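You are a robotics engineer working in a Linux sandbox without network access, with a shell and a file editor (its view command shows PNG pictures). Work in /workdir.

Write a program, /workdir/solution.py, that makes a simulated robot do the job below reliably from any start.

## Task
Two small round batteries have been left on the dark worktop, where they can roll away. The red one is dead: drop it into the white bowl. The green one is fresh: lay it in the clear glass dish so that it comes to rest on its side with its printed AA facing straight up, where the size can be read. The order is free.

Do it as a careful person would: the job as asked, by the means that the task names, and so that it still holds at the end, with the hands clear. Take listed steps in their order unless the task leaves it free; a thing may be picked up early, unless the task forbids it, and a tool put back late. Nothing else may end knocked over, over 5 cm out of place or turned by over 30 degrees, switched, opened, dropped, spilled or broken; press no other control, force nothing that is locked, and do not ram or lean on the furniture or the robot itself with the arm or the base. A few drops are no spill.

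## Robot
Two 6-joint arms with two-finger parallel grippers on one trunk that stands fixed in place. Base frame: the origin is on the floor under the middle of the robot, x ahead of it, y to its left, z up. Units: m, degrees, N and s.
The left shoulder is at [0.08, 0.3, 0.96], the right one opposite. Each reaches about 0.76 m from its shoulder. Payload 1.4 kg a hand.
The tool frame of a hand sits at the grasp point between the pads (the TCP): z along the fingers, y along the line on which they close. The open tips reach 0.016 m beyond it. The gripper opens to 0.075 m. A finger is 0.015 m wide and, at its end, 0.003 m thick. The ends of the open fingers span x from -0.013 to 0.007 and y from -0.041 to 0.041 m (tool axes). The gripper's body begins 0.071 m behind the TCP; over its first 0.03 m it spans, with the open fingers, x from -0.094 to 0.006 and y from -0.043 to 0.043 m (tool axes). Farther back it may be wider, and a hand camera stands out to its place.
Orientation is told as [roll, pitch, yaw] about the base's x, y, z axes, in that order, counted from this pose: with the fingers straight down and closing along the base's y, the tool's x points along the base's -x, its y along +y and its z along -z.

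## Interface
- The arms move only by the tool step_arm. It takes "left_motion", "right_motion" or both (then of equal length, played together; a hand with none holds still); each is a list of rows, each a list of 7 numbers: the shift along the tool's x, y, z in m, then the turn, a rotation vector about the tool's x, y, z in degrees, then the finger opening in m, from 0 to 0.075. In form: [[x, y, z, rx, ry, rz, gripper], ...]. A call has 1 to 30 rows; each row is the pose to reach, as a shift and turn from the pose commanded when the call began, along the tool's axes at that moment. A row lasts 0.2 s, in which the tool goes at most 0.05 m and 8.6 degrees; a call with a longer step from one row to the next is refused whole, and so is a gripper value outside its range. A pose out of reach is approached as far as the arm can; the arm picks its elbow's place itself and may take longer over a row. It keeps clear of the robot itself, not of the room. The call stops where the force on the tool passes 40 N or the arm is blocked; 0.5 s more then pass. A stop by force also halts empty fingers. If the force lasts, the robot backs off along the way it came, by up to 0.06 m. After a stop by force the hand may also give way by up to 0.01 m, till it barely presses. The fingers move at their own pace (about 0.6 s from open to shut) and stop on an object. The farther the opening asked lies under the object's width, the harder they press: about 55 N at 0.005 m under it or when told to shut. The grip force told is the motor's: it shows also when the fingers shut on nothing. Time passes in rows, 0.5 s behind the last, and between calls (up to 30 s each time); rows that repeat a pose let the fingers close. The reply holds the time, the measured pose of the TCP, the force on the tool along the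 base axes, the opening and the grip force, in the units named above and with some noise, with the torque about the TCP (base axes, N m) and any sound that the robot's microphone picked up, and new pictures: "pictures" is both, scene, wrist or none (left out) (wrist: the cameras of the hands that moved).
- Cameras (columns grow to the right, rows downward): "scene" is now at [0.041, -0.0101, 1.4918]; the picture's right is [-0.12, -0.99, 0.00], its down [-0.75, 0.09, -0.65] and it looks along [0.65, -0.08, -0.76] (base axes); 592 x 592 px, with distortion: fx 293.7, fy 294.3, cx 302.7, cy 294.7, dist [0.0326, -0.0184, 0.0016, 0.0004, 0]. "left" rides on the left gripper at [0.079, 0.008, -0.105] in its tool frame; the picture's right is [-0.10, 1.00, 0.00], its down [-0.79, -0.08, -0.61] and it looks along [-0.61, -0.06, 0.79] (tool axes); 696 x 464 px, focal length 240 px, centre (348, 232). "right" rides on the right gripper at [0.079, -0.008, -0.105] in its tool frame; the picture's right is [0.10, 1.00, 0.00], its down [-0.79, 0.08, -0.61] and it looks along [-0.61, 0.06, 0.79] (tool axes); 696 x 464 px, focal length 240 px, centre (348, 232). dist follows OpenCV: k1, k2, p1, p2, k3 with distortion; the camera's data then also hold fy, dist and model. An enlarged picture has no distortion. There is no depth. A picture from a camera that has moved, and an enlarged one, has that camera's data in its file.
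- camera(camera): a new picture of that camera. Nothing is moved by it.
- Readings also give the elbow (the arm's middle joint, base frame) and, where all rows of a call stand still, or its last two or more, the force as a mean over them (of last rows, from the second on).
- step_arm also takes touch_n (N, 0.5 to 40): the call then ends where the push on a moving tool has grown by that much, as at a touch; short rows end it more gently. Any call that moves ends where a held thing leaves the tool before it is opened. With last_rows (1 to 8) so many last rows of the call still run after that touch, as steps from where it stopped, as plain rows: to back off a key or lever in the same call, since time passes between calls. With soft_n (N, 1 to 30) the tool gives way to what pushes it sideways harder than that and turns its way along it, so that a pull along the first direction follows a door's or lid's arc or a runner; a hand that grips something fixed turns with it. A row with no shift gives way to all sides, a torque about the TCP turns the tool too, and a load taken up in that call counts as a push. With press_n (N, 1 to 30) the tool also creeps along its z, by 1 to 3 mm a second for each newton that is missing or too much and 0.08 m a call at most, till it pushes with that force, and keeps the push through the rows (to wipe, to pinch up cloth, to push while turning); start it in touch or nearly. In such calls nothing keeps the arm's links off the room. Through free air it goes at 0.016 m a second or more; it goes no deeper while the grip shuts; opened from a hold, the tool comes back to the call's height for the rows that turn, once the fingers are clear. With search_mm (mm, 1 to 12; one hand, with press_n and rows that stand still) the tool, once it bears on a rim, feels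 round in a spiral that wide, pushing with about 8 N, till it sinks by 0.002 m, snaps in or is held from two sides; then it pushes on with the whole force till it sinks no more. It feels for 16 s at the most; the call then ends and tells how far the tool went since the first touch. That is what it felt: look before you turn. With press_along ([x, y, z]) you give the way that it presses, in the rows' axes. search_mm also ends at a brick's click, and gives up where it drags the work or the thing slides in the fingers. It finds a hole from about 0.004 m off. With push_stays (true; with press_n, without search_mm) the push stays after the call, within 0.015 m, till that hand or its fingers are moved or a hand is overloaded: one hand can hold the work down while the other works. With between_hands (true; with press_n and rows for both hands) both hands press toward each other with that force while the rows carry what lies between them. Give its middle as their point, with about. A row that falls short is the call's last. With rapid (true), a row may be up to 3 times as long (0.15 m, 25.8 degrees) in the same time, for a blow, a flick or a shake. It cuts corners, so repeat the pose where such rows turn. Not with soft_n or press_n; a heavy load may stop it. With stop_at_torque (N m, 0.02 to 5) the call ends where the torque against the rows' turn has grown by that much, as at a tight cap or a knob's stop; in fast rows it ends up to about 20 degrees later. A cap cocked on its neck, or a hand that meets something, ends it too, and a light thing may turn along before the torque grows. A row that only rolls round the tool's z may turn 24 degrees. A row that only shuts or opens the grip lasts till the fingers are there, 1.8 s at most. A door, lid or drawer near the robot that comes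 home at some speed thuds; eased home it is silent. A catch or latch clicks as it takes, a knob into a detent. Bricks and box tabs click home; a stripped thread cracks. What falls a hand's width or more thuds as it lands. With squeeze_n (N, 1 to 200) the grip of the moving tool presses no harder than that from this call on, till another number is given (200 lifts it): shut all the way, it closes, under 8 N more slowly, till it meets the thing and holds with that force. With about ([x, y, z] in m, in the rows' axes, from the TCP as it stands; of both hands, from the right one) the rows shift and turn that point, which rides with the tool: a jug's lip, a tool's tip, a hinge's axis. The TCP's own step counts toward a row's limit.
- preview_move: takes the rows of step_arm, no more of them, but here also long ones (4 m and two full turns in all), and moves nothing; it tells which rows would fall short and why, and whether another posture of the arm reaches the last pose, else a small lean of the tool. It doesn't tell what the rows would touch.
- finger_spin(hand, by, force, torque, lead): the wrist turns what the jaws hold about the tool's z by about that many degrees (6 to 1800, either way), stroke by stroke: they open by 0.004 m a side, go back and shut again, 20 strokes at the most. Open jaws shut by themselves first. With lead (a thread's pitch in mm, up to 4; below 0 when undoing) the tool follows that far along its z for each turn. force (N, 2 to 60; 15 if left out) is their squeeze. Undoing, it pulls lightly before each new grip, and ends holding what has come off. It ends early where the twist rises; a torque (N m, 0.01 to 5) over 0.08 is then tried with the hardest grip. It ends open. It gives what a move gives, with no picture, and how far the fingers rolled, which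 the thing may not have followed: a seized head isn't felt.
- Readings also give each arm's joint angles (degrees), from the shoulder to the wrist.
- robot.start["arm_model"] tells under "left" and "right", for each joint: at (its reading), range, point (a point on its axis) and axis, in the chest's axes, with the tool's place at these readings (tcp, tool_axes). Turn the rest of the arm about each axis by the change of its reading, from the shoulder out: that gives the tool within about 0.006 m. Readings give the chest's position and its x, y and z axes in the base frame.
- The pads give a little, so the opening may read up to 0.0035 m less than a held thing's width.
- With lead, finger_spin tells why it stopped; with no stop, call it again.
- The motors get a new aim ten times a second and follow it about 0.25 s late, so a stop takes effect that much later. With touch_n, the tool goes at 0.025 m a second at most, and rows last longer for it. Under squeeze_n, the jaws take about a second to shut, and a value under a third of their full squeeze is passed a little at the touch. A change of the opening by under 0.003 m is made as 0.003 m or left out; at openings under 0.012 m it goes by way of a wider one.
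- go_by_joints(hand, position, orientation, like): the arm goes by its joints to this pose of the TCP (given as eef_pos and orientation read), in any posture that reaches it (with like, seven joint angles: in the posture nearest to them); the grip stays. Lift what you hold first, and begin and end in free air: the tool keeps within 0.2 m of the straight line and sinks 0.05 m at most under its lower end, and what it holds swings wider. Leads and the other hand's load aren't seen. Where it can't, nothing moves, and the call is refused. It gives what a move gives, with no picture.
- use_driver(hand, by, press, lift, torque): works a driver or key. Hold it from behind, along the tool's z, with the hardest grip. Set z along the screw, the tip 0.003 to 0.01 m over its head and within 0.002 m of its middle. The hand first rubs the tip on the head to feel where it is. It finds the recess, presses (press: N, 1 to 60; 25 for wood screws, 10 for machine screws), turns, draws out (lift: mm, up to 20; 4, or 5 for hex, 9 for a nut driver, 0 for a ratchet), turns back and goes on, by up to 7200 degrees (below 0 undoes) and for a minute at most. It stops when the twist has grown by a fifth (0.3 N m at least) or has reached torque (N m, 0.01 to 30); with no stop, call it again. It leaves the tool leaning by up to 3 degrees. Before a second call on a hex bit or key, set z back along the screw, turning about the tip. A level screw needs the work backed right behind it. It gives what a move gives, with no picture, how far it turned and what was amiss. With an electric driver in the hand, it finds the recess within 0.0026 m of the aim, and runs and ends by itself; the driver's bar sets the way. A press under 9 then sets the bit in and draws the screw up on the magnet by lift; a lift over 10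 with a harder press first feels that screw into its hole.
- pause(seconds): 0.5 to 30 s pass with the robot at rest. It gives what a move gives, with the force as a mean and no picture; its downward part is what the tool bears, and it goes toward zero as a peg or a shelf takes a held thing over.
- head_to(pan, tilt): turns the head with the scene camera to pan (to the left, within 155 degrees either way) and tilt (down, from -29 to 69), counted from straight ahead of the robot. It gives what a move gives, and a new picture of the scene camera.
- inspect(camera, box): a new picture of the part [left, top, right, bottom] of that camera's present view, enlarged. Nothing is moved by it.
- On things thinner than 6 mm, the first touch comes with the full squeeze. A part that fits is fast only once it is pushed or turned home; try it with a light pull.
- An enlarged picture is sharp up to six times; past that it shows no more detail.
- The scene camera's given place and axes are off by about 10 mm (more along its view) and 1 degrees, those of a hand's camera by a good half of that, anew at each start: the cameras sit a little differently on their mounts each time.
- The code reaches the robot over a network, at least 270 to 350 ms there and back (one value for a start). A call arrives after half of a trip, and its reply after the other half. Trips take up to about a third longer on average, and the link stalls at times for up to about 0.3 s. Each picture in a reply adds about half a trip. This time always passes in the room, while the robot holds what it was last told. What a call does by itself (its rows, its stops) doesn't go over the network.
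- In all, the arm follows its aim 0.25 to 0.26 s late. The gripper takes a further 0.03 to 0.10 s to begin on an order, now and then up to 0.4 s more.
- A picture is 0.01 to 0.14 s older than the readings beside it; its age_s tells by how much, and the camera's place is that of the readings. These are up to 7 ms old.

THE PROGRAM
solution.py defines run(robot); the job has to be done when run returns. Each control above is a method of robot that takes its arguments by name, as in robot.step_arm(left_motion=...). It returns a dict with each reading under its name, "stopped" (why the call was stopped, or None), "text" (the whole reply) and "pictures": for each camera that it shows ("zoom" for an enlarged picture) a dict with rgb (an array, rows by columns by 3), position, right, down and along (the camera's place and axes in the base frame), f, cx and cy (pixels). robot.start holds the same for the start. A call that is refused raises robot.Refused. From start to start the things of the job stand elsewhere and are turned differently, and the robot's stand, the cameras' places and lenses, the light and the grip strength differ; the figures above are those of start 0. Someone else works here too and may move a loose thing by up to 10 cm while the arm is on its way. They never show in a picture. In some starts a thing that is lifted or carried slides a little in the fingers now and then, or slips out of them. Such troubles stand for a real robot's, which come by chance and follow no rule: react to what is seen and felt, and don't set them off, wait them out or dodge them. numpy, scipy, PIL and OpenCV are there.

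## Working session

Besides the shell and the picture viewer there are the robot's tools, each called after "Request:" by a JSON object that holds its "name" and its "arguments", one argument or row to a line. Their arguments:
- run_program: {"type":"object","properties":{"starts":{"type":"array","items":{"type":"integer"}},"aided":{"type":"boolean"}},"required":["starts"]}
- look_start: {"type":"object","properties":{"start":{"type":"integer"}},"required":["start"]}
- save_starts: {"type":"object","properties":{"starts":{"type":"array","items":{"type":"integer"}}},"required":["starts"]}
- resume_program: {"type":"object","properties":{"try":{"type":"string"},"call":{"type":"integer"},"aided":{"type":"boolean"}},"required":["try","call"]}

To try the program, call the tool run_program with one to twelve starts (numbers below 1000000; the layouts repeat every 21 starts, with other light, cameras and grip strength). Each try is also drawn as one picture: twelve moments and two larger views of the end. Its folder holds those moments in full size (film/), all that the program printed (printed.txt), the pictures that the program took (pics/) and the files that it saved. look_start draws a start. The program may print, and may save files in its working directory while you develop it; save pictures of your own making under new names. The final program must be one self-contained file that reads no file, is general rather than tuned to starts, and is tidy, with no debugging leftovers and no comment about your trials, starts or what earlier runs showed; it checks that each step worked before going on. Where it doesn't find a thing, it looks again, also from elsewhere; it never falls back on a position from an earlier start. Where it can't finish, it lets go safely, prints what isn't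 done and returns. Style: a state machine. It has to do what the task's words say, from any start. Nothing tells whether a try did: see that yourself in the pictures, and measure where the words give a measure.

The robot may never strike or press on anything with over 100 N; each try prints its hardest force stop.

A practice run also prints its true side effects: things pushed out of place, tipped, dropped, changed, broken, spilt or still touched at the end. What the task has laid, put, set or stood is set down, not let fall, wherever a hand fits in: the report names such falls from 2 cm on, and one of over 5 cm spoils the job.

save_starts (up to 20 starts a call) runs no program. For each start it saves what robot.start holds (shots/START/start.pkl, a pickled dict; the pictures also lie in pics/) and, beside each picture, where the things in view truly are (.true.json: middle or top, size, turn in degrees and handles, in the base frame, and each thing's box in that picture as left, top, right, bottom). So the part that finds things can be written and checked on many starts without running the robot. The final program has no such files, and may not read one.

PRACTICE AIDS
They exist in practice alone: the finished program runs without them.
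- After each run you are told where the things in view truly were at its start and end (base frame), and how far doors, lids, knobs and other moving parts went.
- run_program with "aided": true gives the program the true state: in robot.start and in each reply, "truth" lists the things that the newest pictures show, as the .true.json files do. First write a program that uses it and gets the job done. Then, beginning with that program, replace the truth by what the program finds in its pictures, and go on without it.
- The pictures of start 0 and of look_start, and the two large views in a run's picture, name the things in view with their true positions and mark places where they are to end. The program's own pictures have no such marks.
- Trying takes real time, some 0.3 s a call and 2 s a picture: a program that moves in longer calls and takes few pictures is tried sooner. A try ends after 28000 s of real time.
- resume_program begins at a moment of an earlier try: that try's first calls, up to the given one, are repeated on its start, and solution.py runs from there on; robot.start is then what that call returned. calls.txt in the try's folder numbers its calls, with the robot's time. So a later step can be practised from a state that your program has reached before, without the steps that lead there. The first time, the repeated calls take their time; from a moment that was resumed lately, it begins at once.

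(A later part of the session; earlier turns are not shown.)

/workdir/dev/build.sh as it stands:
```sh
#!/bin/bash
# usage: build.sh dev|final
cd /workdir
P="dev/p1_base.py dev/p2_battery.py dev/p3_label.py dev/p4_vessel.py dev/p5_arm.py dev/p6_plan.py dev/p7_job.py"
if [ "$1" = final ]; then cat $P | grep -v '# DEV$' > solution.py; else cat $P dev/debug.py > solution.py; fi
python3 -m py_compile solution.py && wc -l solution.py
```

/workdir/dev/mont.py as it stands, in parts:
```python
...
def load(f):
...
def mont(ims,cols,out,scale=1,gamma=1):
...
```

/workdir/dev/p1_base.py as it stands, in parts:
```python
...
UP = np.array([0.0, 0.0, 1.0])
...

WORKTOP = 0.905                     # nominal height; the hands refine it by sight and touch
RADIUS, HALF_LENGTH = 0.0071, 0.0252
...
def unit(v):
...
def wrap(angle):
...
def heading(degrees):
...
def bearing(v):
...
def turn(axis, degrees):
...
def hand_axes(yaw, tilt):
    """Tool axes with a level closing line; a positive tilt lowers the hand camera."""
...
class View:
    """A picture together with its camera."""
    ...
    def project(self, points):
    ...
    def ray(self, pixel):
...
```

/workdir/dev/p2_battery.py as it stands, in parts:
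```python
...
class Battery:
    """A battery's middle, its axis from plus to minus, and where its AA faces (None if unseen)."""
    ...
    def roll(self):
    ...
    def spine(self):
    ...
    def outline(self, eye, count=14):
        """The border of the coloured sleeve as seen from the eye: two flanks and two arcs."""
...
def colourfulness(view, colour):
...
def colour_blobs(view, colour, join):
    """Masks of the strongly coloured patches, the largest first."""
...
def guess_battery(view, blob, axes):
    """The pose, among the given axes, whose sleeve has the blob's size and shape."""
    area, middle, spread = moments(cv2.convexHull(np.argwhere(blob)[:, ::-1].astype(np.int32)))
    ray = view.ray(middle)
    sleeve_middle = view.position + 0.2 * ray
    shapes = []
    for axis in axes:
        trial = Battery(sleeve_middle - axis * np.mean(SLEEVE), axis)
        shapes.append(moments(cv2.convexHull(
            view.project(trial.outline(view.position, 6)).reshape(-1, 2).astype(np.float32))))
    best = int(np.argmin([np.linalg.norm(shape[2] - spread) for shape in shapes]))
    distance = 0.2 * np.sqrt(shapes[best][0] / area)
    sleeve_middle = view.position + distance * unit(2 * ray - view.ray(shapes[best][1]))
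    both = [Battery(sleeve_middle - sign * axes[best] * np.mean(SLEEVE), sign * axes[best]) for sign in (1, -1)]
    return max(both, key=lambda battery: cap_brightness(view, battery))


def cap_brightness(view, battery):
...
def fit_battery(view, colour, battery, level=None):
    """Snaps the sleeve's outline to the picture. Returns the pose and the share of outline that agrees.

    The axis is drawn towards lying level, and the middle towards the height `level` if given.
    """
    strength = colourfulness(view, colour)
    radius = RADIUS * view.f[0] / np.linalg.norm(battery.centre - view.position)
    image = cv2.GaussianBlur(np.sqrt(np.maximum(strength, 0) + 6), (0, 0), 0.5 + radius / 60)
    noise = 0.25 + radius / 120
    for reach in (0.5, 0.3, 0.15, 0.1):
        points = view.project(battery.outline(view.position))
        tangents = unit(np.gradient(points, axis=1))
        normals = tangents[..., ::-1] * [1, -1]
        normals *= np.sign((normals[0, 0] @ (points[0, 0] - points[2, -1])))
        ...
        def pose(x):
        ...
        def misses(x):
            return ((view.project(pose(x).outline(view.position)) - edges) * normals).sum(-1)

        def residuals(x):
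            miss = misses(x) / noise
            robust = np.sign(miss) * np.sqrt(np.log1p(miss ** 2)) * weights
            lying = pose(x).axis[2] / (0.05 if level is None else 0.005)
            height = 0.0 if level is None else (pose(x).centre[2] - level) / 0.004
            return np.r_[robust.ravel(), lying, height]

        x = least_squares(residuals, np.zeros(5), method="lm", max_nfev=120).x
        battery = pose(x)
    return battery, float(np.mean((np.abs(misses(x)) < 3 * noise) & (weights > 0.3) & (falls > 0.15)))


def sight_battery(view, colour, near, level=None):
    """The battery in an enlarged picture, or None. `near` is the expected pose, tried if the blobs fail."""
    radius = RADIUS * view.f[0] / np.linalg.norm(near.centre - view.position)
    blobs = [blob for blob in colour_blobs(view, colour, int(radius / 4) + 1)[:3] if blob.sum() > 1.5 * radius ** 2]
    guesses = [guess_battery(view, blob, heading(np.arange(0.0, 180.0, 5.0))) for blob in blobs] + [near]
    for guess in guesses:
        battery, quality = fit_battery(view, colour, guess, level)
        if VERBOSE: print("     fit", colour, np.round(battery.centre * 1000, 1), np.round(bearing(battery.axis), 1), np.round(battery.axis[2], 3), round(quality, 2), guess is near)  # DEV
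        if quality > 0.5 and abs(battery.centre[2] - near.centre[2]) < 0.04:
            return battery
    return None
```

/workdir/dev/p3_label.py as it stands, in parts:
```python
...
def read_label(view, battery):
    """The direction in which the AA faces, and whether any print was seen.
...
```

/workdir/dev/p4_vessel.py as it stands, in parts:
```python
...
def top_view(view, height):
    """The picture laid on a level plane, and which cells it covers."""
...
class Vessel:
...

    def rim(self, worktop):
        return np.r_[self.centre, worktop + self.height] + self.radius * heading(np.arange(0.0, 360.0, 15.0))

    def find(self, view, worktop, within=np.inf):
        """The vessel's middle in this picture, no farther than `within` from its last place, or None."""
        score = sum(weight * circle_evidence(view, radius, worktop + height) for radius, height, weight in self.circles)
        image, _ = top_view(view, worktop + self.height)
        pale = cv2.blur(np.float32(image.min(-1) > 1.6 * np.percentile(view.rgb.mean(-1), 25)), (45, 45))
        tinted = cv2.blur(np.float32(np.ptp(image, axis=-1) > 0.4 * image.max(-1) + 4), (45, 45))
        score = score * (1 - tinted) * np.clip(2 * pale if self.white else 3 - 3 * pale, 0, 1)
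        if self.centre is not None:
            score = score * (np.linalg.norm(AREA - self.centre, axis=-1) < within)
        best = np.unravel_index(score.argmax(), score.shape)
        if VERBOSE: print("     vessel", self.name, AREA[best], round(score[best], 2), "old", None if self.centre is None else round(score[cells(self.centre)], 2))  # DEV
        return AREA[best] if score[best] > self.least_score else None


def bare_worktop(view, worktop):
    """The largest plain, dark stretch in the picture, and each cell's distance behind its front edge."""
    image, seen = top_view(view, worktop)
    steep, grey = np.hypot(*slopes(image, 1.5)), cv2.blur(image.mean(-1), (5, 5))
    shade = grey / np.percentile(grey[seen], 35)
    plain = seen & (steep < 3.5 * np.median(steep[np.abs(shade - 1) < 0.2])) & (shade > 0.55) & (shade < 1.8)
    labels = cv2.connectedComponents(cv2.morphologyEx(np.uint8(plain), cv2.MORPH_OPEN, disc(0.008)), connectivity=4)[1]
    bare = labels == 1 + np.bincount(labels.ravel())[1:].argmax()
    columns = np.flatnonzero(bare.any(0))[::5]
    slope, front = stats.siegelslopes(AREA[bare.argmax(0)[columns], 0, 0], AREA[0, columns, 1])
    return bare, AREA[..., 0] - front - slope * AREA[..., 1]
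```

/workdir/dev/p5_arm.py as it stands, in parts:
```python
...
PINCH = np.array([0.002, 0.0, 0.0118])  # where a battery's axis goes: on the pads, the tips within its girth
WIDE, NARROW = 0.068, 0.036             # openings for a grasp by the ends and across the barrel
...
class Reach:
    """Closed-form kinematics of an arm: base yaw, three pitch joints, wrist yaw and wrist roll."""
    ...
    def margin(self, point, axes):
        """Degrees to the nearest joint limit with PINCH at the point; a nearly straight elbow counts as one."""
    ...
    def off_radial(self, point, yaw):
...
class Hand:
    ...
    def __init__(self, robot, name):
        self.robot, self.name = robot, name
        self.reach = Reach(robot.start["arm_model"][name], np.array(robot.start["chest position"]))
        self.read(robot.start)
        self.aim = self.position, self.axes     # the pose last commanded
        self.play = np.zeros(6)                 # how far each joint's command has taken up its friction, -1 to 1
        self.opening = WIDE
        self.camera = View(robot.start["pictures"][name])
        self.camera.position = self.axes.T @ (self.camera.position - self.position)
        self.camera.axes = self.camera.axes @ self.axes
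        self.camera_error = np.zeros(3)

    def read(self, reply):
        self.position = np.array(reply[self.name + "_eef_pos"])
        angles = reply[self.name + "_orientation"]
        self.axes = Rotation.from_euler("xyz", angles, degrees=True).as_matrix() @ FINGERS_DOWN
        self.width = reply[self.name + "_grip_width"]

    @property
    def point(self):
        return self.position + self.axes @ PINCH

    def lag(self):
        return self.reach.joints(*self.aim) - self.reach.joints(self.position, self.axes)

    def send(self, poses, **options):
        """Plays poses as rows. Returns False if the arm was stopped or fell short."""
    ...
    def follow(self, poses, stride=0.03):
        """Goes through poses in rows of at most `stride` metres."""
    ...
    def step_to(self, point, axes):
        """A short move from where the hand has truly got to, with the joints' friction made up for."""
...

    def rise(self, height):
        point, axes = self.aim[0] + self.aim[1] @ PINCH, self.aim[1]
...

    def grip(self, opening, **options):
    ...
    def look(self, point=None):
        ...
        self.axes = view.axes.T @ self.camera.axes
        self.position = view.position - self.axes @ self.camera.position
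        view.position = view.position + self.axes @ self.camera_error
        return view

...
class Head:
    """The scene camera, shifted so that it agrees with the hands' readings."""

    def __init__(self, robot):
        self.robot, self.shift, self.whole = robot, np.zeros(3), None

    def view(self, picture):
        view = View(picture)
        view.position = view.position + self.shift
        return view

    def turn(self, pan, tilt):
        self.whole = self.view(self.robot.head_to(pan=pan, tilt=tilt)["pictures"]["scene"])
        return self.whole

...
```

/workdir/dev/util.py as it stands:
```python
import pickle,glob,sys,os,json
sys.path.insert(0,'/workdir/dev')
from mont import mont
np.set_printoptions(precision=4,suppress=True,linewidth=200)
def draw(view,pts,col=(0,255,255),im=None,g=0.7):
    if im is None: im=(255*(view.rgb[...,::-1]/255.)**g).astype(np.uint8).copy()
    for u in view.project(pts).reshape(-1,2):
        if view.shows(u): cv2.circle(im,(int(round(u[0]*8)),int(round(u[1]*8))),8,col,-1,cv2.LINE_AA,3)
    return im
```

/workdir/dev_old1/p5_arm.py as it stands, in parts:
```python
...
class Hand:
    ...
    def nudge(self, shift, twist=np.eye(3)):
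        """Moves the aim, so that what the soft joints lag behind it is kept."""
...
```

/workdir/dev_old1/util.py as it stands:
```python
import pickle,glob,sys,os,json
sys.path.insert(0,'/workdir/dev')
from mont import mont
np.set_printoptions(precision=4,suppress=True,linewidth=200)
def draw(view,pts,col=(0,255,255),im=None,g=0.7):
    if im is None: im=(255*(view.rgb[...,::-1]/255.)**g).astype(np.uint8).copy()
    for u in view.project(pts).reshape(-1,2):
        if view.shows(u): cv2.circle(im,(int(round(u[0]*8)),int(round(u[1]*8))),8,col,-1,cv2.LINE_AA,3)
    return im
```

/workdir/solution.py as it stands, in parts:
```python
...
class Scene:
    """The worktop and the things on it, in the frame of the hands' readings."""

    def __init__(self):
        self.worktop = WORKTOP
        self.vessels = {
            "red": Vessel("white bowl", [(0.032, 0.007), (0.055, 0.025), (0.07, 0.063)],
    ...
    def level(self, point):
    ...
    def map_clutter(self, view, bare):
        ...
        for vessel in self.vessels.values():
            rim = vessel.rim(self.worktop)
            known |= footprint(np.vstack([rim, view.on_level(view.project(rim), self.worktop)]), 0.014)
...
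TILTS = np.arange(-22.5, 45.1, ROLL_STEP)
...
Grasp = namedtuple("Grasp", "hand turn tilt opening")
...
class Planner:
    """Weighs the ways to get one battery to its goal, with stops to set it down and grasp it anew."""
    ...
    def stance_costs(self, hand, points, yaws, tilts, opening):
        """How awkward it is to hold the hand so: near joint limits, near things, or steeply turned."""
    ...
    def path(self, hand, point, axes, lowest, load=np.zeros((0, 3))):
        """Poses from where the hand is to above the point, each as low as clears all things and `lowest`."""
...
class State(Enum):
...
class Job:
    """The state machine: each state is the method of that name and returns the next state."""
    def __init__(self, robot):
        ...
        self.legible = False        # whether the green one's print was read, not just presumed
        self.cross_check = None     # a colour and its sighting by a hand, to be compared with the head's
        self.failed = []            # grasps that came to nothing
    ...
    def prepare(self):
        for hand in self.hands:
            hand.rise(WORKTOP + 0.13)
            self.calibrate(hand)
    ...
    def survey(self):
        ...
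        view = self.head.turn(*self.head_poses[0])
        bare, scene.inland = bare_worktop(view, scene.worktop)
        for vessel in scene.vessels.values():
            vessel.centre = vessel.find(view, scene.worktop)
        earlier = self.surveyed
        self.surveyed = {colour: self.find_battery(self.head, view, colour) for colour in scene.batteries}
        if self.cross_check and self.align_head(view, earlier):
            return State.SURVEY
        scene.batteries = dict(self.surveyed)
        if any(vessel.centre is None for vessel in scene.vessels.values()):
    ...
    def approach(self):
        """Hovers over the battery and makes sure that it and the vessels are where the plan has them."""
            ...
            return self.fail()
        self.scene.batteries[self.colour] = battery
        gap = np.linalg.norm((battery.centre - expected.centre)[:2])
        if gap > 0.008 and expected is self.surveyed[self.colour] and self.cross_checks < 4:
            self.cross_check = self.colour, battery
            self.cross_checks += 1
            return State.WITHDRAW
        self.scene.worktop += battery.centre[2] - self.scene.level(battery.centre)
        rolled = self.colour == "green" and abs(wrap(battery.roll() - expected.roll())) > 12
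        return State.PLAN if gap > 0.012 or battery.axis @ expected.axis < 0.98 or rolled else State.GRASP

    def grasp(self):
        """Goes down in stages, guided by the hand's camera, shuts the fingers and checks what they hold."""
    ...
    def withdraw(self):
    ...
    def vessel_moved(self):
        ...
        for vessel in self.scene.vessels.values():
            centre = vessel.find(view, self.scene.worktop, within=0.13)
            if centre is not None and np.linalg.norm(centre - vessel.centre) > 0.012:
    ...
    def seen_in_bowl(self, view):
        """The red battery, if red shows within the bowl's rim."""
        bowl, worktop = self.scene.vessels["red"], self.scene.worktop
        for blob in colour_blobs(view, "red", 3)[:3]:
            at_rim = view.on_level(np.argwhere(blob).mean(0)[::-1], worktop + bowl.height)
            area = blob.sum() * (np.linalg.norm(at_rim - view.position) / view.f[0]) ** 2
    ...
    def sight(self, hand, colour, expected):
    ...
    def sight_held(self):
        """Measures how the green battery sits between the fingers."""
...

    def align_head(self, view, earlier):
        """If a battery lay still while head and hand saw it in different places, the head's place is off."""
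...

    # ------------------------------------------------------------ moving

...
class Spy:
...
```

```bash
cd /workdir; grep '==\|grasp\|held\|roll\|truth\|STOP\|SOUND' runs/010_start22/log.txt | awk '!(/truth/ && /0.43[0-9], 0.1/)' | awk '/== RELEASE green/{c++} c>=1' | uniq | cut -c1-120 | paste - - - | cut -c1-260 | head -70
```

```text
== RELEASE green	      truth [0.461, -0.32, 0.932] -94.0 tilt 42 [0.921, 0.942]	     roll -4.1 True
  held [ 0.3 -0.   0.4] [-0.008 -1.     0.019] -6.9	      truth [0.458, -0.32, 0.919] -93.0 tilt 42 [0.907, 0.93]	     roll 40.7 True
      truth [0.453, -0.319, 0.917] -94.0 tilt 3 [0.91, 0.925]	== WITHDRAW green	      truth [0.453, -0.319, 0.917] -94.0 tilt 3 [0.91, 0.925]
== SURVEY green	      truth [0.453, -0.319, 0.917] -94.0 tilt 3 [0.91, 0.925]	== SEARCH green
      truth [0.453, -0.319, 0.917] -94.0 tilt 3 [0.91, 0.925]	     roll 44.1 True	== PLAN green
      truth [0.453, -0.319, 0.917] -94.0 tilt 3 [0.91, 0.925]	  grasp ('right', 0, np.float64(10.0), 0.036) 13.96 21	== APPROACH green
      truth [0.453, -0.319, 0.917] -94.0 tilt 3 [0.91, 0.925]	     roll 39.3 True	== PLAN green
      truth [0.453, -0.319, 0.917] -94.0 tilt 3 [0.91, 0.925]	  grasp ('right', 0, np.float64(15.0), 0.036) 4.88 21	== APPROACH green
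      truth [0.453, -0.319, 0.917] -94.0 tilt 3 [0.91, 0.925]	     roll 38.9 True	== GRASP green
      truth [0.453, -0.319, 0.917] -94.0 tilt 3 [0.91, 0.925]	     roll 39.1 True	== CARRY green
      truth [0.449, -0.32, 0.917] -93.0 tilt 16 [0.908, 0.926]	  place [ 0.46  -0.12   0.912] [-30.   17.5] 1.75 roll 39.5	  place [ 0.46  -0.12   0.912] [-30.   17.5] 1.7 roll 39.5
  place [ 0.46  -0.12   0.912] [-30.   17.5] 1.66 roll 39.5	== RELEASE green	      truth [0.462, -0.121, 0.936] -34.0 tilt 15 [0.926, 0.947]
      truth [0.466, -0.12, 0.92] -33.0 tilt 16 [0.909, 0.931]	     roll 58.5 True	      truth [0.464, -0.119, 0.912] -33.0 tilt 14 [0.904, 0.921]
== WITHDRAW green	      truth [0.464, -0.119, 0.912] -33.0 tilt 14 [0.904, 0.921]	== SURVEY green
      truth [0.464, -0.119, 0.912] -33.0 tilt 14 [0.904, 0.921]	     roll 59.7 True	== PLAN green
      truth [0.464, -0.119, 0.912] -33.0 tilt 14 [0.904, 0.921]	  grasp ('right', 90, np.float64(37.5), 0.068) 1.41 23	== APPROACH green
      truth [0.464, -0.119, 0.912] -33.0 tilt 14 [0.904, 0.921]	     roll 61.3 True	== PLAN green
      truth [0.464, -0.119, 0.912] -33.0 tilt 14 [0.904, 0.921]	  grasp ('right', 90, np.float64(25.0), 0.068) 1.66 23	== APPROACH green
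      truth [0.464, -0.119, 0.912] -33.0 tilt 14 [0.904, 0.921]	     roll 59.9 True	== GRASP green
      truth [0.464, -0.119, 0.912] -33.0 tilt 14 [0.904, 0.921]	     roll 59.7 True	     roll 60.4 True
     roll 59.6 True	== CARRY green	      truth [0.463, -0.119, 0.912] -33.0 tilt 13 [0.903, 0.921]
     roll 56.8 True	  held [-0.7 -0.1  0.4] [-0.009 -1.     0.001] 32.6	  place [ 0.46  -0.12   0.907] [30.  5.] 1.5 roll 37.6
     roll 37.8 True	  held [-0.6 -0.1  0.3] [-0.012 -1.     0.007] 32.6	  place [ 0.46  -0.12   0.907] [30.  5.] 1.5 roll 37.6
== RELEASE green	      truth [0.46, -0.117, 0.936] -63.0 tilt 6 [0.927, 0.944]	     roll 36.5 True
  held [-0.6 -0.1  0.4] [-0.01 -1.    0.  ] 31.6	      truth [0.459, -0.116, 0.913] -63.0 tilt 6 [0.905, 0.921]	     roll 27.1 True
      truth [0.46, -0.115, 0.912] -63.0 tilt 15 [0.903, 0.921]	== WITHDRAW green	      truth [0.46, -0.115, 0.912] -63.0 tilt 15 [0.903, 0.921]
== SURVEY green	      truth [0.46, -0.115, 0.912] -63.0 tilt 15 [0.903, 0.921]	     roll 31.0 True
== PLAN green	      truth [0.46, -0.115, 0.912] -63.0 tilt 15 [0.903, 0.921]	  grasp ('right', 90, np.float64(40.0), 0.068) 0.22 22
== APPROACH green	      truth [0.46, -0.115, 0.912] -63.0 tilt 15 [0.903, 0.921]	     roll 27.2 True
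== GRASP green	      truth [0.46, -0.115, 0.912] -63.0 tilt 15 [0.903, 0.921]	     roll 23.3 True
     roll 25.7 True	     roll 26.2 True	     roll 26.6 True
== CARRY green	      truth [0.461, -0.116, 0.912] -63.0 tilt 13 [0.903, 0.921]	     roll 26.7 True
  held [ 1.1 -0.1  1.2] [-0.001 -1.     0.001] -12.3	  place [ 0.476 -0.318  0.915] [ 0.  12.5] 0.1 roll 0.2	     roll 10.4 True
  held [ 1.2 -0.1  1.3] [ 0. -1. -0.] -13.4	  place [ 0.476 -0.318  0.915] [ 0.  12.5] 0.05 roll -0.9	     roll -0.4 True
  held [ 1.1 -0.1  1.4] [-0.001 -1.     0.012] -13.4	  place [ 0.476 -0.318  0.915] [ 0.  12.5] 0.03 roll -0.9	== RELEASE green
      truth [0.476, -0.315, 0.935] -93.0 tilt 40 [0.925, 0.946]	     roll -0.6 True	  held [ 1.2 -0.1  1.3] [-0.002 -1.     0.019] -13.4
      truth [0.477, -0.316, 0.917] -94.0 tilt 40 [0.907, 0.928]	     roll 0.2 True	      truth [0.477, -0.316, 0.917] -93.0 tilt 39 [0.907, 0.927]
== WITHDRAW green	      truth [0.477, -0.316, 0.917] -93.0 tilt 39 [0.907, 0.927]	== SURVEY green
      truth [0.477, -0.316, 0.917] -93.0 tilt 39 [0.907, 0.927]	== SEARCH green	      truth [0.477, -0.316, 0.917] -93.0 tilt 39 [0.907, 0.927]
     roll 118.1 False	== PLAN green	      truth [0.477, -0.316, 0.917] -93.0 tilt 39 [0.907, 0.927]
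  grasp ('right', -90, np.float64(-2.5), 0.068) 6.42 22	== APPROACH green	      truth [0.477, -0.316, 0.917] -93.0 tilt 39 [0.907, 0.927]
     roll 1.7 True	== PLAN green	      truth [0.477, -0.316, 0.917] -93.0 tilt 39 [0.907, 0.927]
== FINISH green	      truth [0.477, -0.316, 0.917] -93.0 tilt 39 [0.907, 0.927]	
```

```bash
cd /workdir; grep -n '== SURVEY\|== SEARCH\|#.*inspect\|fit green' runs/010_start22/log.txt | tail -32 | cut -c1-100; ls runs/010_start22/pics/*.png | tail -22
```

```text
658:     fit green [ 461.8 -118.   906.2] -60.3 0.02 0.75 False
665:     # 222 inspect right
666:     fit green [ 464.3 -118.2  906.4] -60.7 0.021 0.75 False
671:     # 224 inspect right
672:     fit green [ 464.9 -117.7  906.9] -59.5 0.011 0.89 False
679:     # 228 inspect right
680:     fit green [ 465.4 -117.4  907.7] -59.4 0.01 0.88 False
687:     # 232 inspect right
688:     fit green [ 464.4 -115.5  907.1] -59.3 0.008 0.79 False
699:     # 237 inspect right
700:     fit green [ 463.5 -117.9  918.7] -59.2 0.009 0.96 False
709:     # 240 inspect right
710:     fit green [ 469.7 -232.6  971.3] -76.7 -0.004 0.88 False
719:     # 243 inspect right
720:     fit green [ 476.  -316.9  932.3] -89.5 -0.016 0.84 False
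740:     # 256 inspect right
741:     fit green [ 477.1 -316.6  914.4] -89.4 -0.013 0.84 False
748:     # 258 inspect right
749:     fit green [ 477.  -316.3  914. ] -89.8 -0.011 0.82 False
759:== SURVEY green
765:     # 262 inspect scene
766:     # 263 inspect scene
767:     fit green [ 459.3 -314.1  922.7] -95.4 0.0 0.46 False
768:     fit green [ 460.7 -331.9  918.8] -94.9 0.001 0.43 True
769:     # 264 inspect scene
770:     fit green [ 459.9 -314.4  921.7] -95.2 -0.0 0.5 False
771:     fit green [ 484.  -321.3  908.5] -92.3 -0.002 0.04 True
772:== SEARCH green
779:     # 269 inspect left
780:     fit green [ 437.2 -320.6  903.8] 79.8 0.007 0.55 False
796:     # 274 inspect right
797:     fit green [ 472.9 -310.6  912.6] -89.1 -0.009 0.89 False
runs/010_start22/pics/247_scene.png
runs/010_start22/pics/248_zoom.png
runs/010_start22/pics/250_zoom.png
runs/010_start22/pics/252_zoom.png
runs/010_start22/pics/256_zoom.png
runs/010_start22/pics/260_zoom.png
runs/010_start22/pics/266_zoom.png
runs/010_start22/pics/268_scene.png
runs/010_start22/pics/269_zoom.png
runs/010_start22/pics/271_scene.png
runs/010_start22/pics/272_zoom.png
runs/010_start22/pics/285_zoom.png
runs/010_start22/pics/287_zoom.png
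runs/010_start22/pics/291_scene.png
runs/010_start22/pics/292_zoom.png
runs/010_start22/pics/293_zoom.png
runs/010_start22/pics/294_zoom.png
runs/010_start22/pics/296_left.png
runs/010_start22/pics/298_left.png
runs/010_start22/pics/299_zoom.png
runs/010_start22/pics/303_scene.png
runs/010_start22/pics/304_zoom.png
```

```bash
cd /workdir; P=runs/010_start22/pics; python3 dev/mont.py 3 0.75 0.7 $P/292_zoom.png $P/293_zoom.png $P/294_zoom.png $P/299_zoom.png $P/304_zoom.png $P/303_scene.png; cat $P/292_zoom.json
```

```text
{"position": [0.0385, -0.0, 1.4877], "right": [-0.0006, -1.0, 0.0], "down": [-0.7873, 0.0005, -0.6166], "along": [0.6166, -0.0004, -0.7873], "f": 1561.3, "cx": 703.6, "cy": 225.6, "age_s": 0.037}
```

View /workdir/pics/a.png

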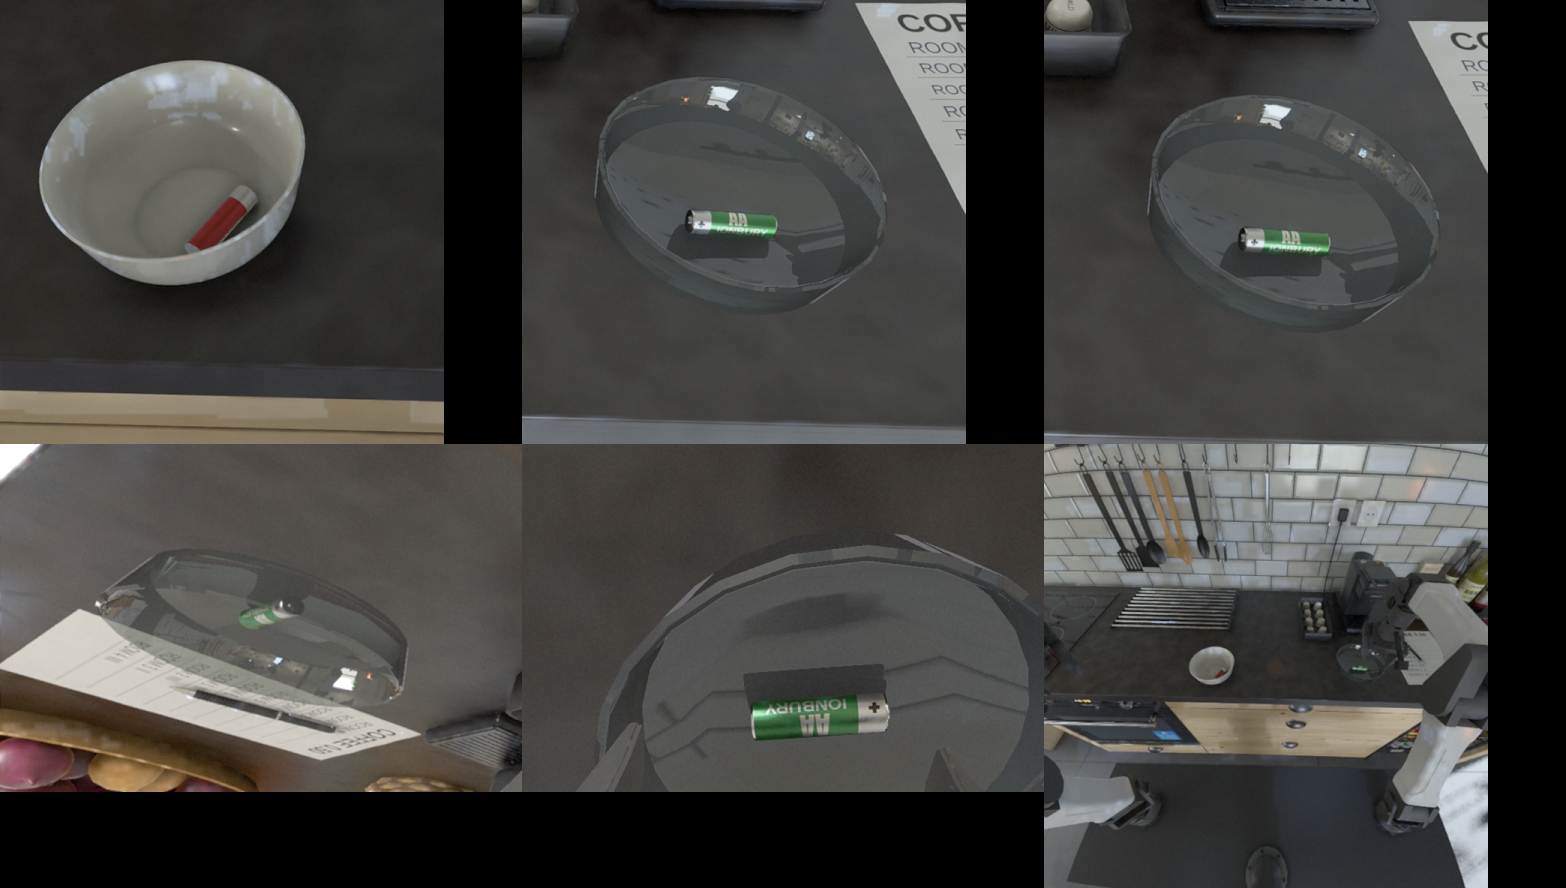

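```bash
cd /workdir; python3 - <<'EOF'
s=open('dev/p2_battery.py').read()
s=s.replace('''            return ((view.project(pose(x).outline(view.position)) - edges) * normals).sum(-1)''','''            return ((view.project(pose(x).outline(view.position)) - edges) * normals).sum(-1) + x[5]''')
s=s.replace("(pose(x).centre[2] - level) / 0.004","(pose(x).centre[2] - level) / 0.001")
s=s.replace("return np.r_[robust.ravel(), lying, height]","return np.r_[robust.ravel(), lying, height, x[5] / 0.3]")
s=s.replace("np.zeros(5), method","np.zeros(6), method")
s=s.replace("        battery = pose(x)\n","        battery = pose(x)\n        battery.bloom = x[5]  # DEV\n")
s=s.replace("and the middle towards the height `level` if given.\n","and the middle towards the height `level` if given.\n    The colour's bleeding past the true edge is fitted along with the pose.\n")
open('dev/p2_battery.py','w').write(s)
EOF
cat >> dev/util.py <<'EOF'
def picview(path):
    d=json.load(open(path[:-4]+'.json')); d['rgb']=cv2.imread(path)[...,::-1]; return View(d)
EOF
cat > /tmp/bl.py <<'EOF'
VERBOSE=False
for n in ('p1_base','p2_battery','p3_label','util'): exec(open(f'/workdir/dev/{n}.py').read())
def t(name,v,level):
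  for c in ('green','red'):
    bl=colour_blobs(v,c,6)
    if not bl or bl[0].sum()<600: continue
    b,q=fit_battery(v,c,guess_battery(v,bl[0],heading(np.arange(0,180,5.))),level=level)
    b.face,p=read_label(v,b); print(name,c,b.centre*1000,'bloom %.2f q %.2f'%(b.bloom,q),round(b.roll(),1) if c=='green' else '')
for f in sorted(glob.glob('/workdir/runs/004_start*/001_battery.pkl')):
    t(f[14:25],View(pickle.load(open(f,'rb'))['pictures']['zoom']),0.912)
for k in (293,294): t(k,picview(f'/workdir/runs/010_start22/pics/{k}_zoom.png'),0.917)
for f in sorted(glob.glob('/workdir/runs/00[89]*/00[0-4]*.pkl')):
    o=pickle.load(open(f,'rb')); print(o['centre']*1000,end=' '); t(f[14:25],View(o),None)
EOF
python3 /tmp/bl.py
```

```text
004_start21 green [599.1245 -10.0325 912.0401] bloom 0.05 q 0.80 46.1
004_start21 red [442.6233   3.727  911.5804] bloom 0.44 q 0.93 
004_start22 green [ 506.1018 -120.1047  912.2185] bloom 0.36 q 0.91 44.0
004_start22 red [575.071  -71.0915 911.6692] bloom 0.67 q 0.91 
004_start23 green [416.9103  18.811  911.4314] bloom 0.37 q 0.93 46.1
004_start23 red [474.1165 116.4379 911.4804] bloom 0.11 q 0.93 
004_start24 green [437.433   62.5072 911.11  ] bloom -0.42 q 0.84 48.1
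004_start24 red [598.0405 152.7694 911.5243] bloom -0.29 q 0.79 
004_start25 green [499.352  -22.9101 911.7355] bloom 0.32 q 0.88 44.9
004_start25 red [443.5727  79.0171 911.9034] bloom 0.70 q 0.98 
004_start26 green [531.3508  69.3412 912.1763] bloom 0.45 q 0.95 48.1
004_start26 red [436.4283  58.899  912.0865] bloom 0.76 q 0.93 
004_start27 green [469.9972 -14.8622 911.0839] bloom -0.01 q 0.89 47.5
004_start27 red [571.2367  39.2773 911.4227] bloom -0.14 q 0.93 
004_start28 green [447.6449  59.7054 911.4678] bloom -0.52 q 0.86 47.5
004_start28 red [556.3977  97.915  911.5023] bloom -0.03 q 0.91 
004_start29 green [554.4451   6.9981 912.2984] bloom 0.67 q 0.89 46.9
004_start29 red [478.3643  -9.5752 912.0724] bloom 0.74 q 0.95 
004_start30 green [461.9271   6.0118 911.6168] bloom 0.10 q 0.91 45.1
004_start30 red [584.4086  -6.0166 911.5064] bloom 0.36 q 0.93 
004_start31 green [525.4834  56.8732 913.0571] bloom 0.85 q 0.82 44.2
004_start31 red [374.7228 172.1252 912.3958] bloom 1.09 q 0.59 
293 green [ 470.6186 -318.8055  917.1226] bloom 0.37 q 0.54 -166.1
294 green [ 470.6781 -318.1408  917.114 ] bloom 0.40 q 0.55 -166.1
[538.9212 -22.982  800.5622] 008_start43 green [512.2076 -34.944  841.1797] bloom -0.00 q 0.12 -174.2
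008_start43 red [560.5361 -66.8395 909.0759] bloom 0.05 q 0.80 
[446.4705 -64.4538 913.9617] 008_start43 green [446.4501 -64.4532 913.9787] bloom -0.01 q 0.66 155.5
[441.7916 -61.6558 911.7596] 008_start43 green [441.7966 -61.7052 911.7252] bloom 0.05 q 0.98 -153.2
[441.6936 -61.6977 911.5123] 008_start43 green [441.6835 -61.7298 911.4853] bloom 0.06 q 0.93 -153.3
[425.2196 -49.506  911.9946] 008_start43 green [425.2191 -49.501  911.998 ] bloom -0.01 q 0.91 -154.5
[ 504.4092 -119.9048  908.5148] 009_start22 green [ 504.8992 -119.9794  907.9307] bloom 0.51 q 0.88 42.5
009_start22 red [562.2002 -66.883  908.1187] bloom 0.12 q 0.86 
[ 507.0124 -120.4557  908.4575] 009_start22 green [ 507.3657 -120.4561  908.1621] bloom 0.39 q 0.80 41.9
009_start22 red [626.7525 -63.002  879.7117] bloom -0.06 q 0.52 
[ 507.5328 -119.8089  908.3341] 009_start22 green [ 507.9459 -119.8264  907.9961] bloom 0.57 q 0.84 42.1
009_start22 red [778.8683 -26.6997 828.48  ] bloom -0.02 q 0.57 
[ 507.4728 -119.8639  908.3495] 009_start22 green [ 507.868  -119.8594  908.0161] bloom 0.57 q 0.86 42.1
009_start22 red [764.8321 -30.6281 831.9482] bloom -0.01 q 0.59 
[ 507.907  -119.6941  908.2337] 009_start22 green [ 508.7318 -119.75    907.5524] bloom 1.11 q 1.00 37.3
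009_start22 red [642.3248 -16.0854 867.4248] bloom -0.01 q 0.39 <string>:50: RuntimeWarning: invalid value encountered in divide
```

```bash
cd /workdir; cat > /tmp/bl2.py <<'EOF'
VERBOSE=True
for n in ('p1_base','p2_battery','p3_label','util'): exec(open(f'/workdir/dev/{n}.py').read())
v=picview(f'/workdir/runs/010_start22/pics/293_zoom.png')
bl=colour_blobs(v,'green',4); print([b.sum() for b in bl[:4]])
g=guess_battery(v,bl[0],heading(np.arange(0,180,5.))); print(g.centre,g.axis,cap_brightness(v,g))
b,q=fit_battery(v,'green',g,level=0.917); print(b.centre,b.axis,q)
c=v.project(b.centre).astype(int)
ims=[]
for k,bb in enumerate((g,b,b)):
    im=(255*(v.rgb[...,::-1]/255.)**0.7).astype(np.uint8).copy() if k<2 else np.clip(np.dstack([colourfulness(v,'green')]*3)*3+30,0,255).astype(np.uint8)
    im=cv2.resize(im[c[1]-40:c[1]+40,c[0]-80:c[0]+80],None,fx=4,fy=4,interpolation=cv2.INTER_NEAREST)
    for u in v.project(bb.outline(v.position)).reshape(-1,2): cv2.circle(im,tuple(((u-c+[80.5,40.5])*4).astype(int).tolist()),1,(0,255,255),-1)
    ims.append(im)
mont(ims,2,'/workdir/pics/a.png')
EOF
python3 /tmp/bl2.py
```

```text
[np.int64(2574), np.int64(24)]
[ 0.4703 -0.3162  0.9179] [-0.0872 -0.9962 -0.    ] 101.6907
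[ 0.4706 -0.3188  0.9171] [-0.0942 -0.9956  0.0001] 0.5357142857142857
```

View /workdir/pics/a.png

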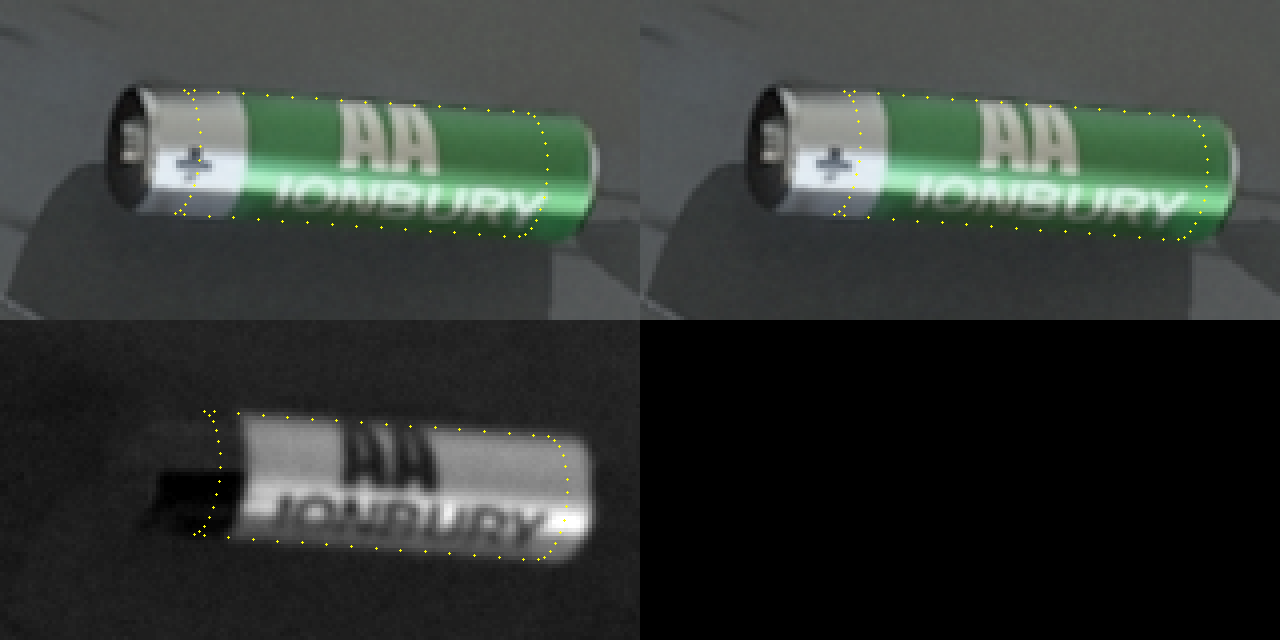

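```bash
cd /workdir; python3 - <<'EOF'
import re
def sub(path,pairs):
    s=open(path).read()
    for a,b in pairs:
        assert a in s,(path,a)
        s=s.replace(a,b)
    open(path,'w').write(s)
sub('dev/p2_battery.py',[("view.position + distance * unit(2 * ray - view.ray(shapes[best][1]))","view.position + distance * ray + 0.2 * (ray - view.ray(shapes[best][1]))"),
 ("quality > 0.5 and","quality > 0.6 and"),("        battery.bloom = x[5]  # DEV\n","")])
sub('dev/p1_base.py',[("WORKTOP = 0.905                     # nominal height; the hands refine it by sight and touch","WORKTOP = 0.905                     # nominal height; each hand finds its own reading of it by sight and touch")])
s=open('dev/p4_vessel.py').read()
s=s.replace("def rim(self, worktop)","def rim(self)").replace("def find(self, view, worktop, within","def find(self, view, within").replace("def bare_worktop(view, worktop)","def bare_worktop(view)")
s=s.replace("worktop + ","WORKTOP + ").replace("top_view(view, worktop)","top_view(view, WORKTOP)")
open('dev/p4_vessel.py','w').write(s)
for p in ('dev/p6_plan.py','dev/p7_job.py'):
    s=open(p).read()
    s=s.replace("        self.worktop = WORKTOP\n","").replace("vessel.rim(self.worktop)","vessel.rim()").replace("bare_worktop(view, scene.worktop)","bare_worktop(view)").replace("vessel.find(view, scene.worktop)","vessel.find(view)").replace("vessel.find(view, self.scene.worktop, ","vessel.find(view, ")
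    s=s.replace('''        bowl, worktop = self.scene.vessels["red"], self.scene.worktop\n''','''        bowl = self.scene.vessels["red"]\n''').replace("[::-1], worktop + bowl","[::-1], WORKTOP + bowl")
    s=re.sub(r"(self\.scene|self|scene)\.worktop(?! \+=)","WORKTOP",s)
    s=s.replace('"""The worktop and the things on it, in the frame of the hands\' readings."""','"""The worktop and the things on it, where the head camera sees them."""')
    open(p,'w').write(s)
sub('dev/p5_arm.py',[
('''        self.reach = Reach(robot.start["arm_model"][name], np.array(robot.start["chest position"]))
        self.read(robot.start)
        self.aim = self.position, self.axes     # the pose last commanded
''','''        self.offset = np.zeros(3)               # added to the readings, so that they agree with the head camera
        self.read(robot.start)
        self.aim = self.position, self.axes     # the pose last commanded
        self.shift_readings(np.zeros(3))
'''),
('''        self.position = np.array(reply[self.name + "_eef_pos"])
''','''        self.position = np.array(reply[self.name + "_eef_pos"]) + self.offset
'''),
('''    @property
    def point(self):''','''    def shift_readings(self, shift):
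        self.offset, self.position = self.offset + shift, self.position + shift
        self.aim = self.aim[0] + shift, self.aim[1]
        self.reach = Reach(self.robot.start["arm_model"][self.name], self.robot.start["chest position"] + self.offset)

    @property
    def point(self):'''),
('''        self.position = view.position - self.axes @ self.camera.position
        view.position = view.position + self.axes @ self.camera_error
''','''        self.position = view.position + self.offset - self.axes @ self.camera.position
        view.position = view.position + self.offset + self.axes @ self.camera_error
'''),
('''    def rise(self, height):''','''    def nudge(self, shift, stride=0.01):
        return self.follow([(self.aim[0] + shift, self.aim[1])], stride)

    def rise(self, height):'''),
('''    """The scene camera, shifted so that it agrees with the hands' readings."""

    def __init__(self, robot):
        self.robot, self.shift, self.whole = robot, np.zeros(3), None

    def view(self, picture):
        view = View(picture)
        view.position = view.position + self.shift
        return view
''','''    """The scene camera."""

    def __init__(self, robot):
        self.robot, self.whole = robot, None
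'''),("self.view(self.robot","View(self.robot")])
s=open('dev/p7_job.py').read()
a=s.index("    def align_head"); b=s.index("    # ------------------------------------------------------------ moving")
s=s[:a]+'''    def align_hand(self, earlier):
        """If a battery lay still while head and hand saw it in different places, the gap is the readings' error."""
        (colour, gap), self.cross_check = self.cross_check, None
        before, now = earlier[colour], self.surveyed[colour]
        if now and np.linalg.norm(now.centre - before.centre) < 0.004:
            self.hand.shift_readings(gap)
            if VERBOSE: print("  offset", self.hand.name, self.hand.offset)  # DEV

    def on_floor(self, battery):
        """Corrects the hand's height reading, so that this lying battery is at its floor's level."""
        shift = (self.scene.level(battery.centre) - battery.centre[2]) * UP
        self.hand.shift_readings(shift)
        self.scene.batteries[self.colour] = Battery(battery.centre + shift, battery.axis, battery.face)
        if VERBOSE: print("  offset", self.hand.name, self.hand.offset)  # DEV
        return self.scene.batteries[self.colour]

'''+s[b:]
open('dev/p7_job.py','w').write(s)
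sub('dev/p7_job.py',[
('''        if self.cross_check and self.align_head(view, earlier):
            return State.SURVEY
''','''        if self.cross_check:
            self.align_hand(earlier)
'''),
('''        self.scene.batteries[self.colour] = battery
        gap = np.linalg.norm((battery.centre - expected.centre)[:2])
        if gap > 0.008 and expected is self.surveyed[self.colour] and self.cross_checks < 4:
            self.cross_check = self.colour, battery
            self.cross_checks += 1
            return State.WITHDRAW
        self.scene.worktop += battery.centre[2] - self.scene.level(battery.centre)
        rolled = self.colour == "green" and abs(wrap(battery.roll() - expected.roll())) > 12
        return State.PLAN if gap > 0.012 or battery.axis @ expected.axis < 0.98 or rolled else State.GRASP
''','''        battery = self.on_floor(battery)
        gap = (expected.centre - battery.centre) * [1, 1, 0]
        if np.linalg.norm(gap) < 0.013:
            hand.shift_readings(gap)
            battery.centre = battery.centre + gap
            rolled = self.colour == "green" and abs(wrap(battery.roll() - expected.roll())) > 12
            return State.PLAN if rolled or battery.axis @ expected.axis < 0.98 else State.GRASP
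        if expected is self.surveyed[self.colour] and self.cross_checks < 5:
            self.cross_check = self.colour, gap
            self.cross_checks += 1
            return State.WITHDRAW
        return State.PLAN
'''),
('''        self.scene.batteries[self.colour] = battery
        self.scene.worktop += battery.centre[2] - self.scene.level(battery.centre)
''','''        battery = self.on_floor(battery)
'''),
("# a colour and its sighting by a hand, to be compared with the head's","# a colour, and the gap between the head's and the hand's sighting of it"),
])
EOF
grep -n "worktop" dev/p[5-7]*.py | grep -v '"""' | cut -c1-140
cat > dev/bench.py <<'EOF'

def run(robot):
    out = sys.stdout; sys.stdout = open('log.txt', 'w', buffering=1)
    try: bench(Spy(robot), out)
    except Exception: traceback.print_exc(file=out)
    sys.stdout.close(); sys.stdout = out

def bench(robot, out):
    job = Job(robot); job.prepare(); job.survey()
    job.colour='green'; h = job.hand = job.hands[1]; sc = job.scene
    b = sc.batteries['green']
    job.planner = Planner(sc, job.hands, 'green')
    sw = min((90,-90), key=lambda s: abs(h.reach.off_radial(b.centre, bearing(b.axis)+s)))
    c = job.planner.stance_costs(h, np.tile(b.centre,(len(TILTS),1)), np.full(len(TILTS), bearing(b.axis)+sw), TILTS, WIDE)
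    job.chosen = Grasp(h, sw, TILTS[c.argmin()], WIDE)
    for _ in range(4):
        s = job.approach()
        if s is State.GRASP: break
        if s is State.WITHDRAW: job.withdraw(); job.survey()
    D = np.r_[sc.vessels['green'].centre, sc.level(sc.vessels['green'].centre)]
    def tr():
        return min([t for t in robot.truth if t['name']=='aa battery'], key=lambda t: np.linalg.norm(t['centre']-h.point))
    k = 0
    for rep in range(4):
      for variant in VARIANTS:
        if job.grasp() is not State.CARRY: print('grasp failed', file=out); return
        h.rise(h.point[2]+0.02); job.sight_held()
        tilt = (5, 28, 15, 40)[(k + rep) % 4] ; k += 1
        yaw = bearing(D - h.reach.base) + (0, 20, -20)[k % 3]
        axes = hand_axes(yaw, tilt)
        if h.reach.margin(D, axes) < 4: tilt += 12; axes = hand_axes(yaw, tilt)
        path = job.planner.path(h, D, axes, 0.03, job.held.spine() - PINCH); h.rise(path[0][0][2] - 0.015); h.follow(path, stride=0.02)
        axes = turn(np.cross(axes[:, 1], UP), job.slant) @ axes
        h.step_to(D + 0.012*UP, axes)
        print('VARIANT', variant)
        if variant[0] == 's':
            stalls = 0; aims = []
            for _ in range(14):
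                z = h.point[2]; h.nudge(-0.0025*UP); aims.append(h.aim)
                stalls = stalls + 1 if z - h.point[2] < 0.0007 else 0
                if stalls == 2: break
            if 'b' in variant: h.nudge(0.004*UP)
        else:
            h.nudge(-0.022*UP, 0.002)
        if 'q' in variant: h.grip(0.0, squeeze_n=3)
        e = Battery(h.point, h.axes @ job.held.axis, h.axes @ job.held.face)
        b0 = job.sight(h, 'green', e); t0 = tr(); p0 = h.point; l0 = job.legible; lag = (h.aim[0]-h.position)*1000
        h.grip(h.width + 0.014)
        b1 = job.sight(h, 'green', e); t1 = tr(); l1 = job.legible
        print(f"{variant:3s} tilt {tilt} lagz {lag[2]:.1f} z {(p0[2]-D[2])*1000:.1f} handmove", np.round((h.point-p0)*1000,1), 'droll', round(wrap(b1.roll()-b0.roll()),1) if b0 and b1 and l0 and l1 else None, 'truth', t0['centre'][2], t0['tilt'], t1['tilt'], np.round((np.array(t1['centre'])-t0['centre'])*1000), file=out)
        sc.batteries['green'] = b1 or e
        h.opening = WIDE; h.rise(h.point[2]+0.03)
        job.chosen = Grasp(h, sw, min(tilt, 28) if h.reach.margin(D, hand_axes(yaw, min(tilt, 28))) > 4 else tilt, WIDE)
VARIANTS = ['s', 'sb', 'sq', 'c', 'cq']
EOF
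dev/build.sh dev; cat dev/bench.py >> solution.py
```

```text
dev/p7_job.py:58:        bare, scene.inland = bare_worktop(view)
1198 solution.py
```

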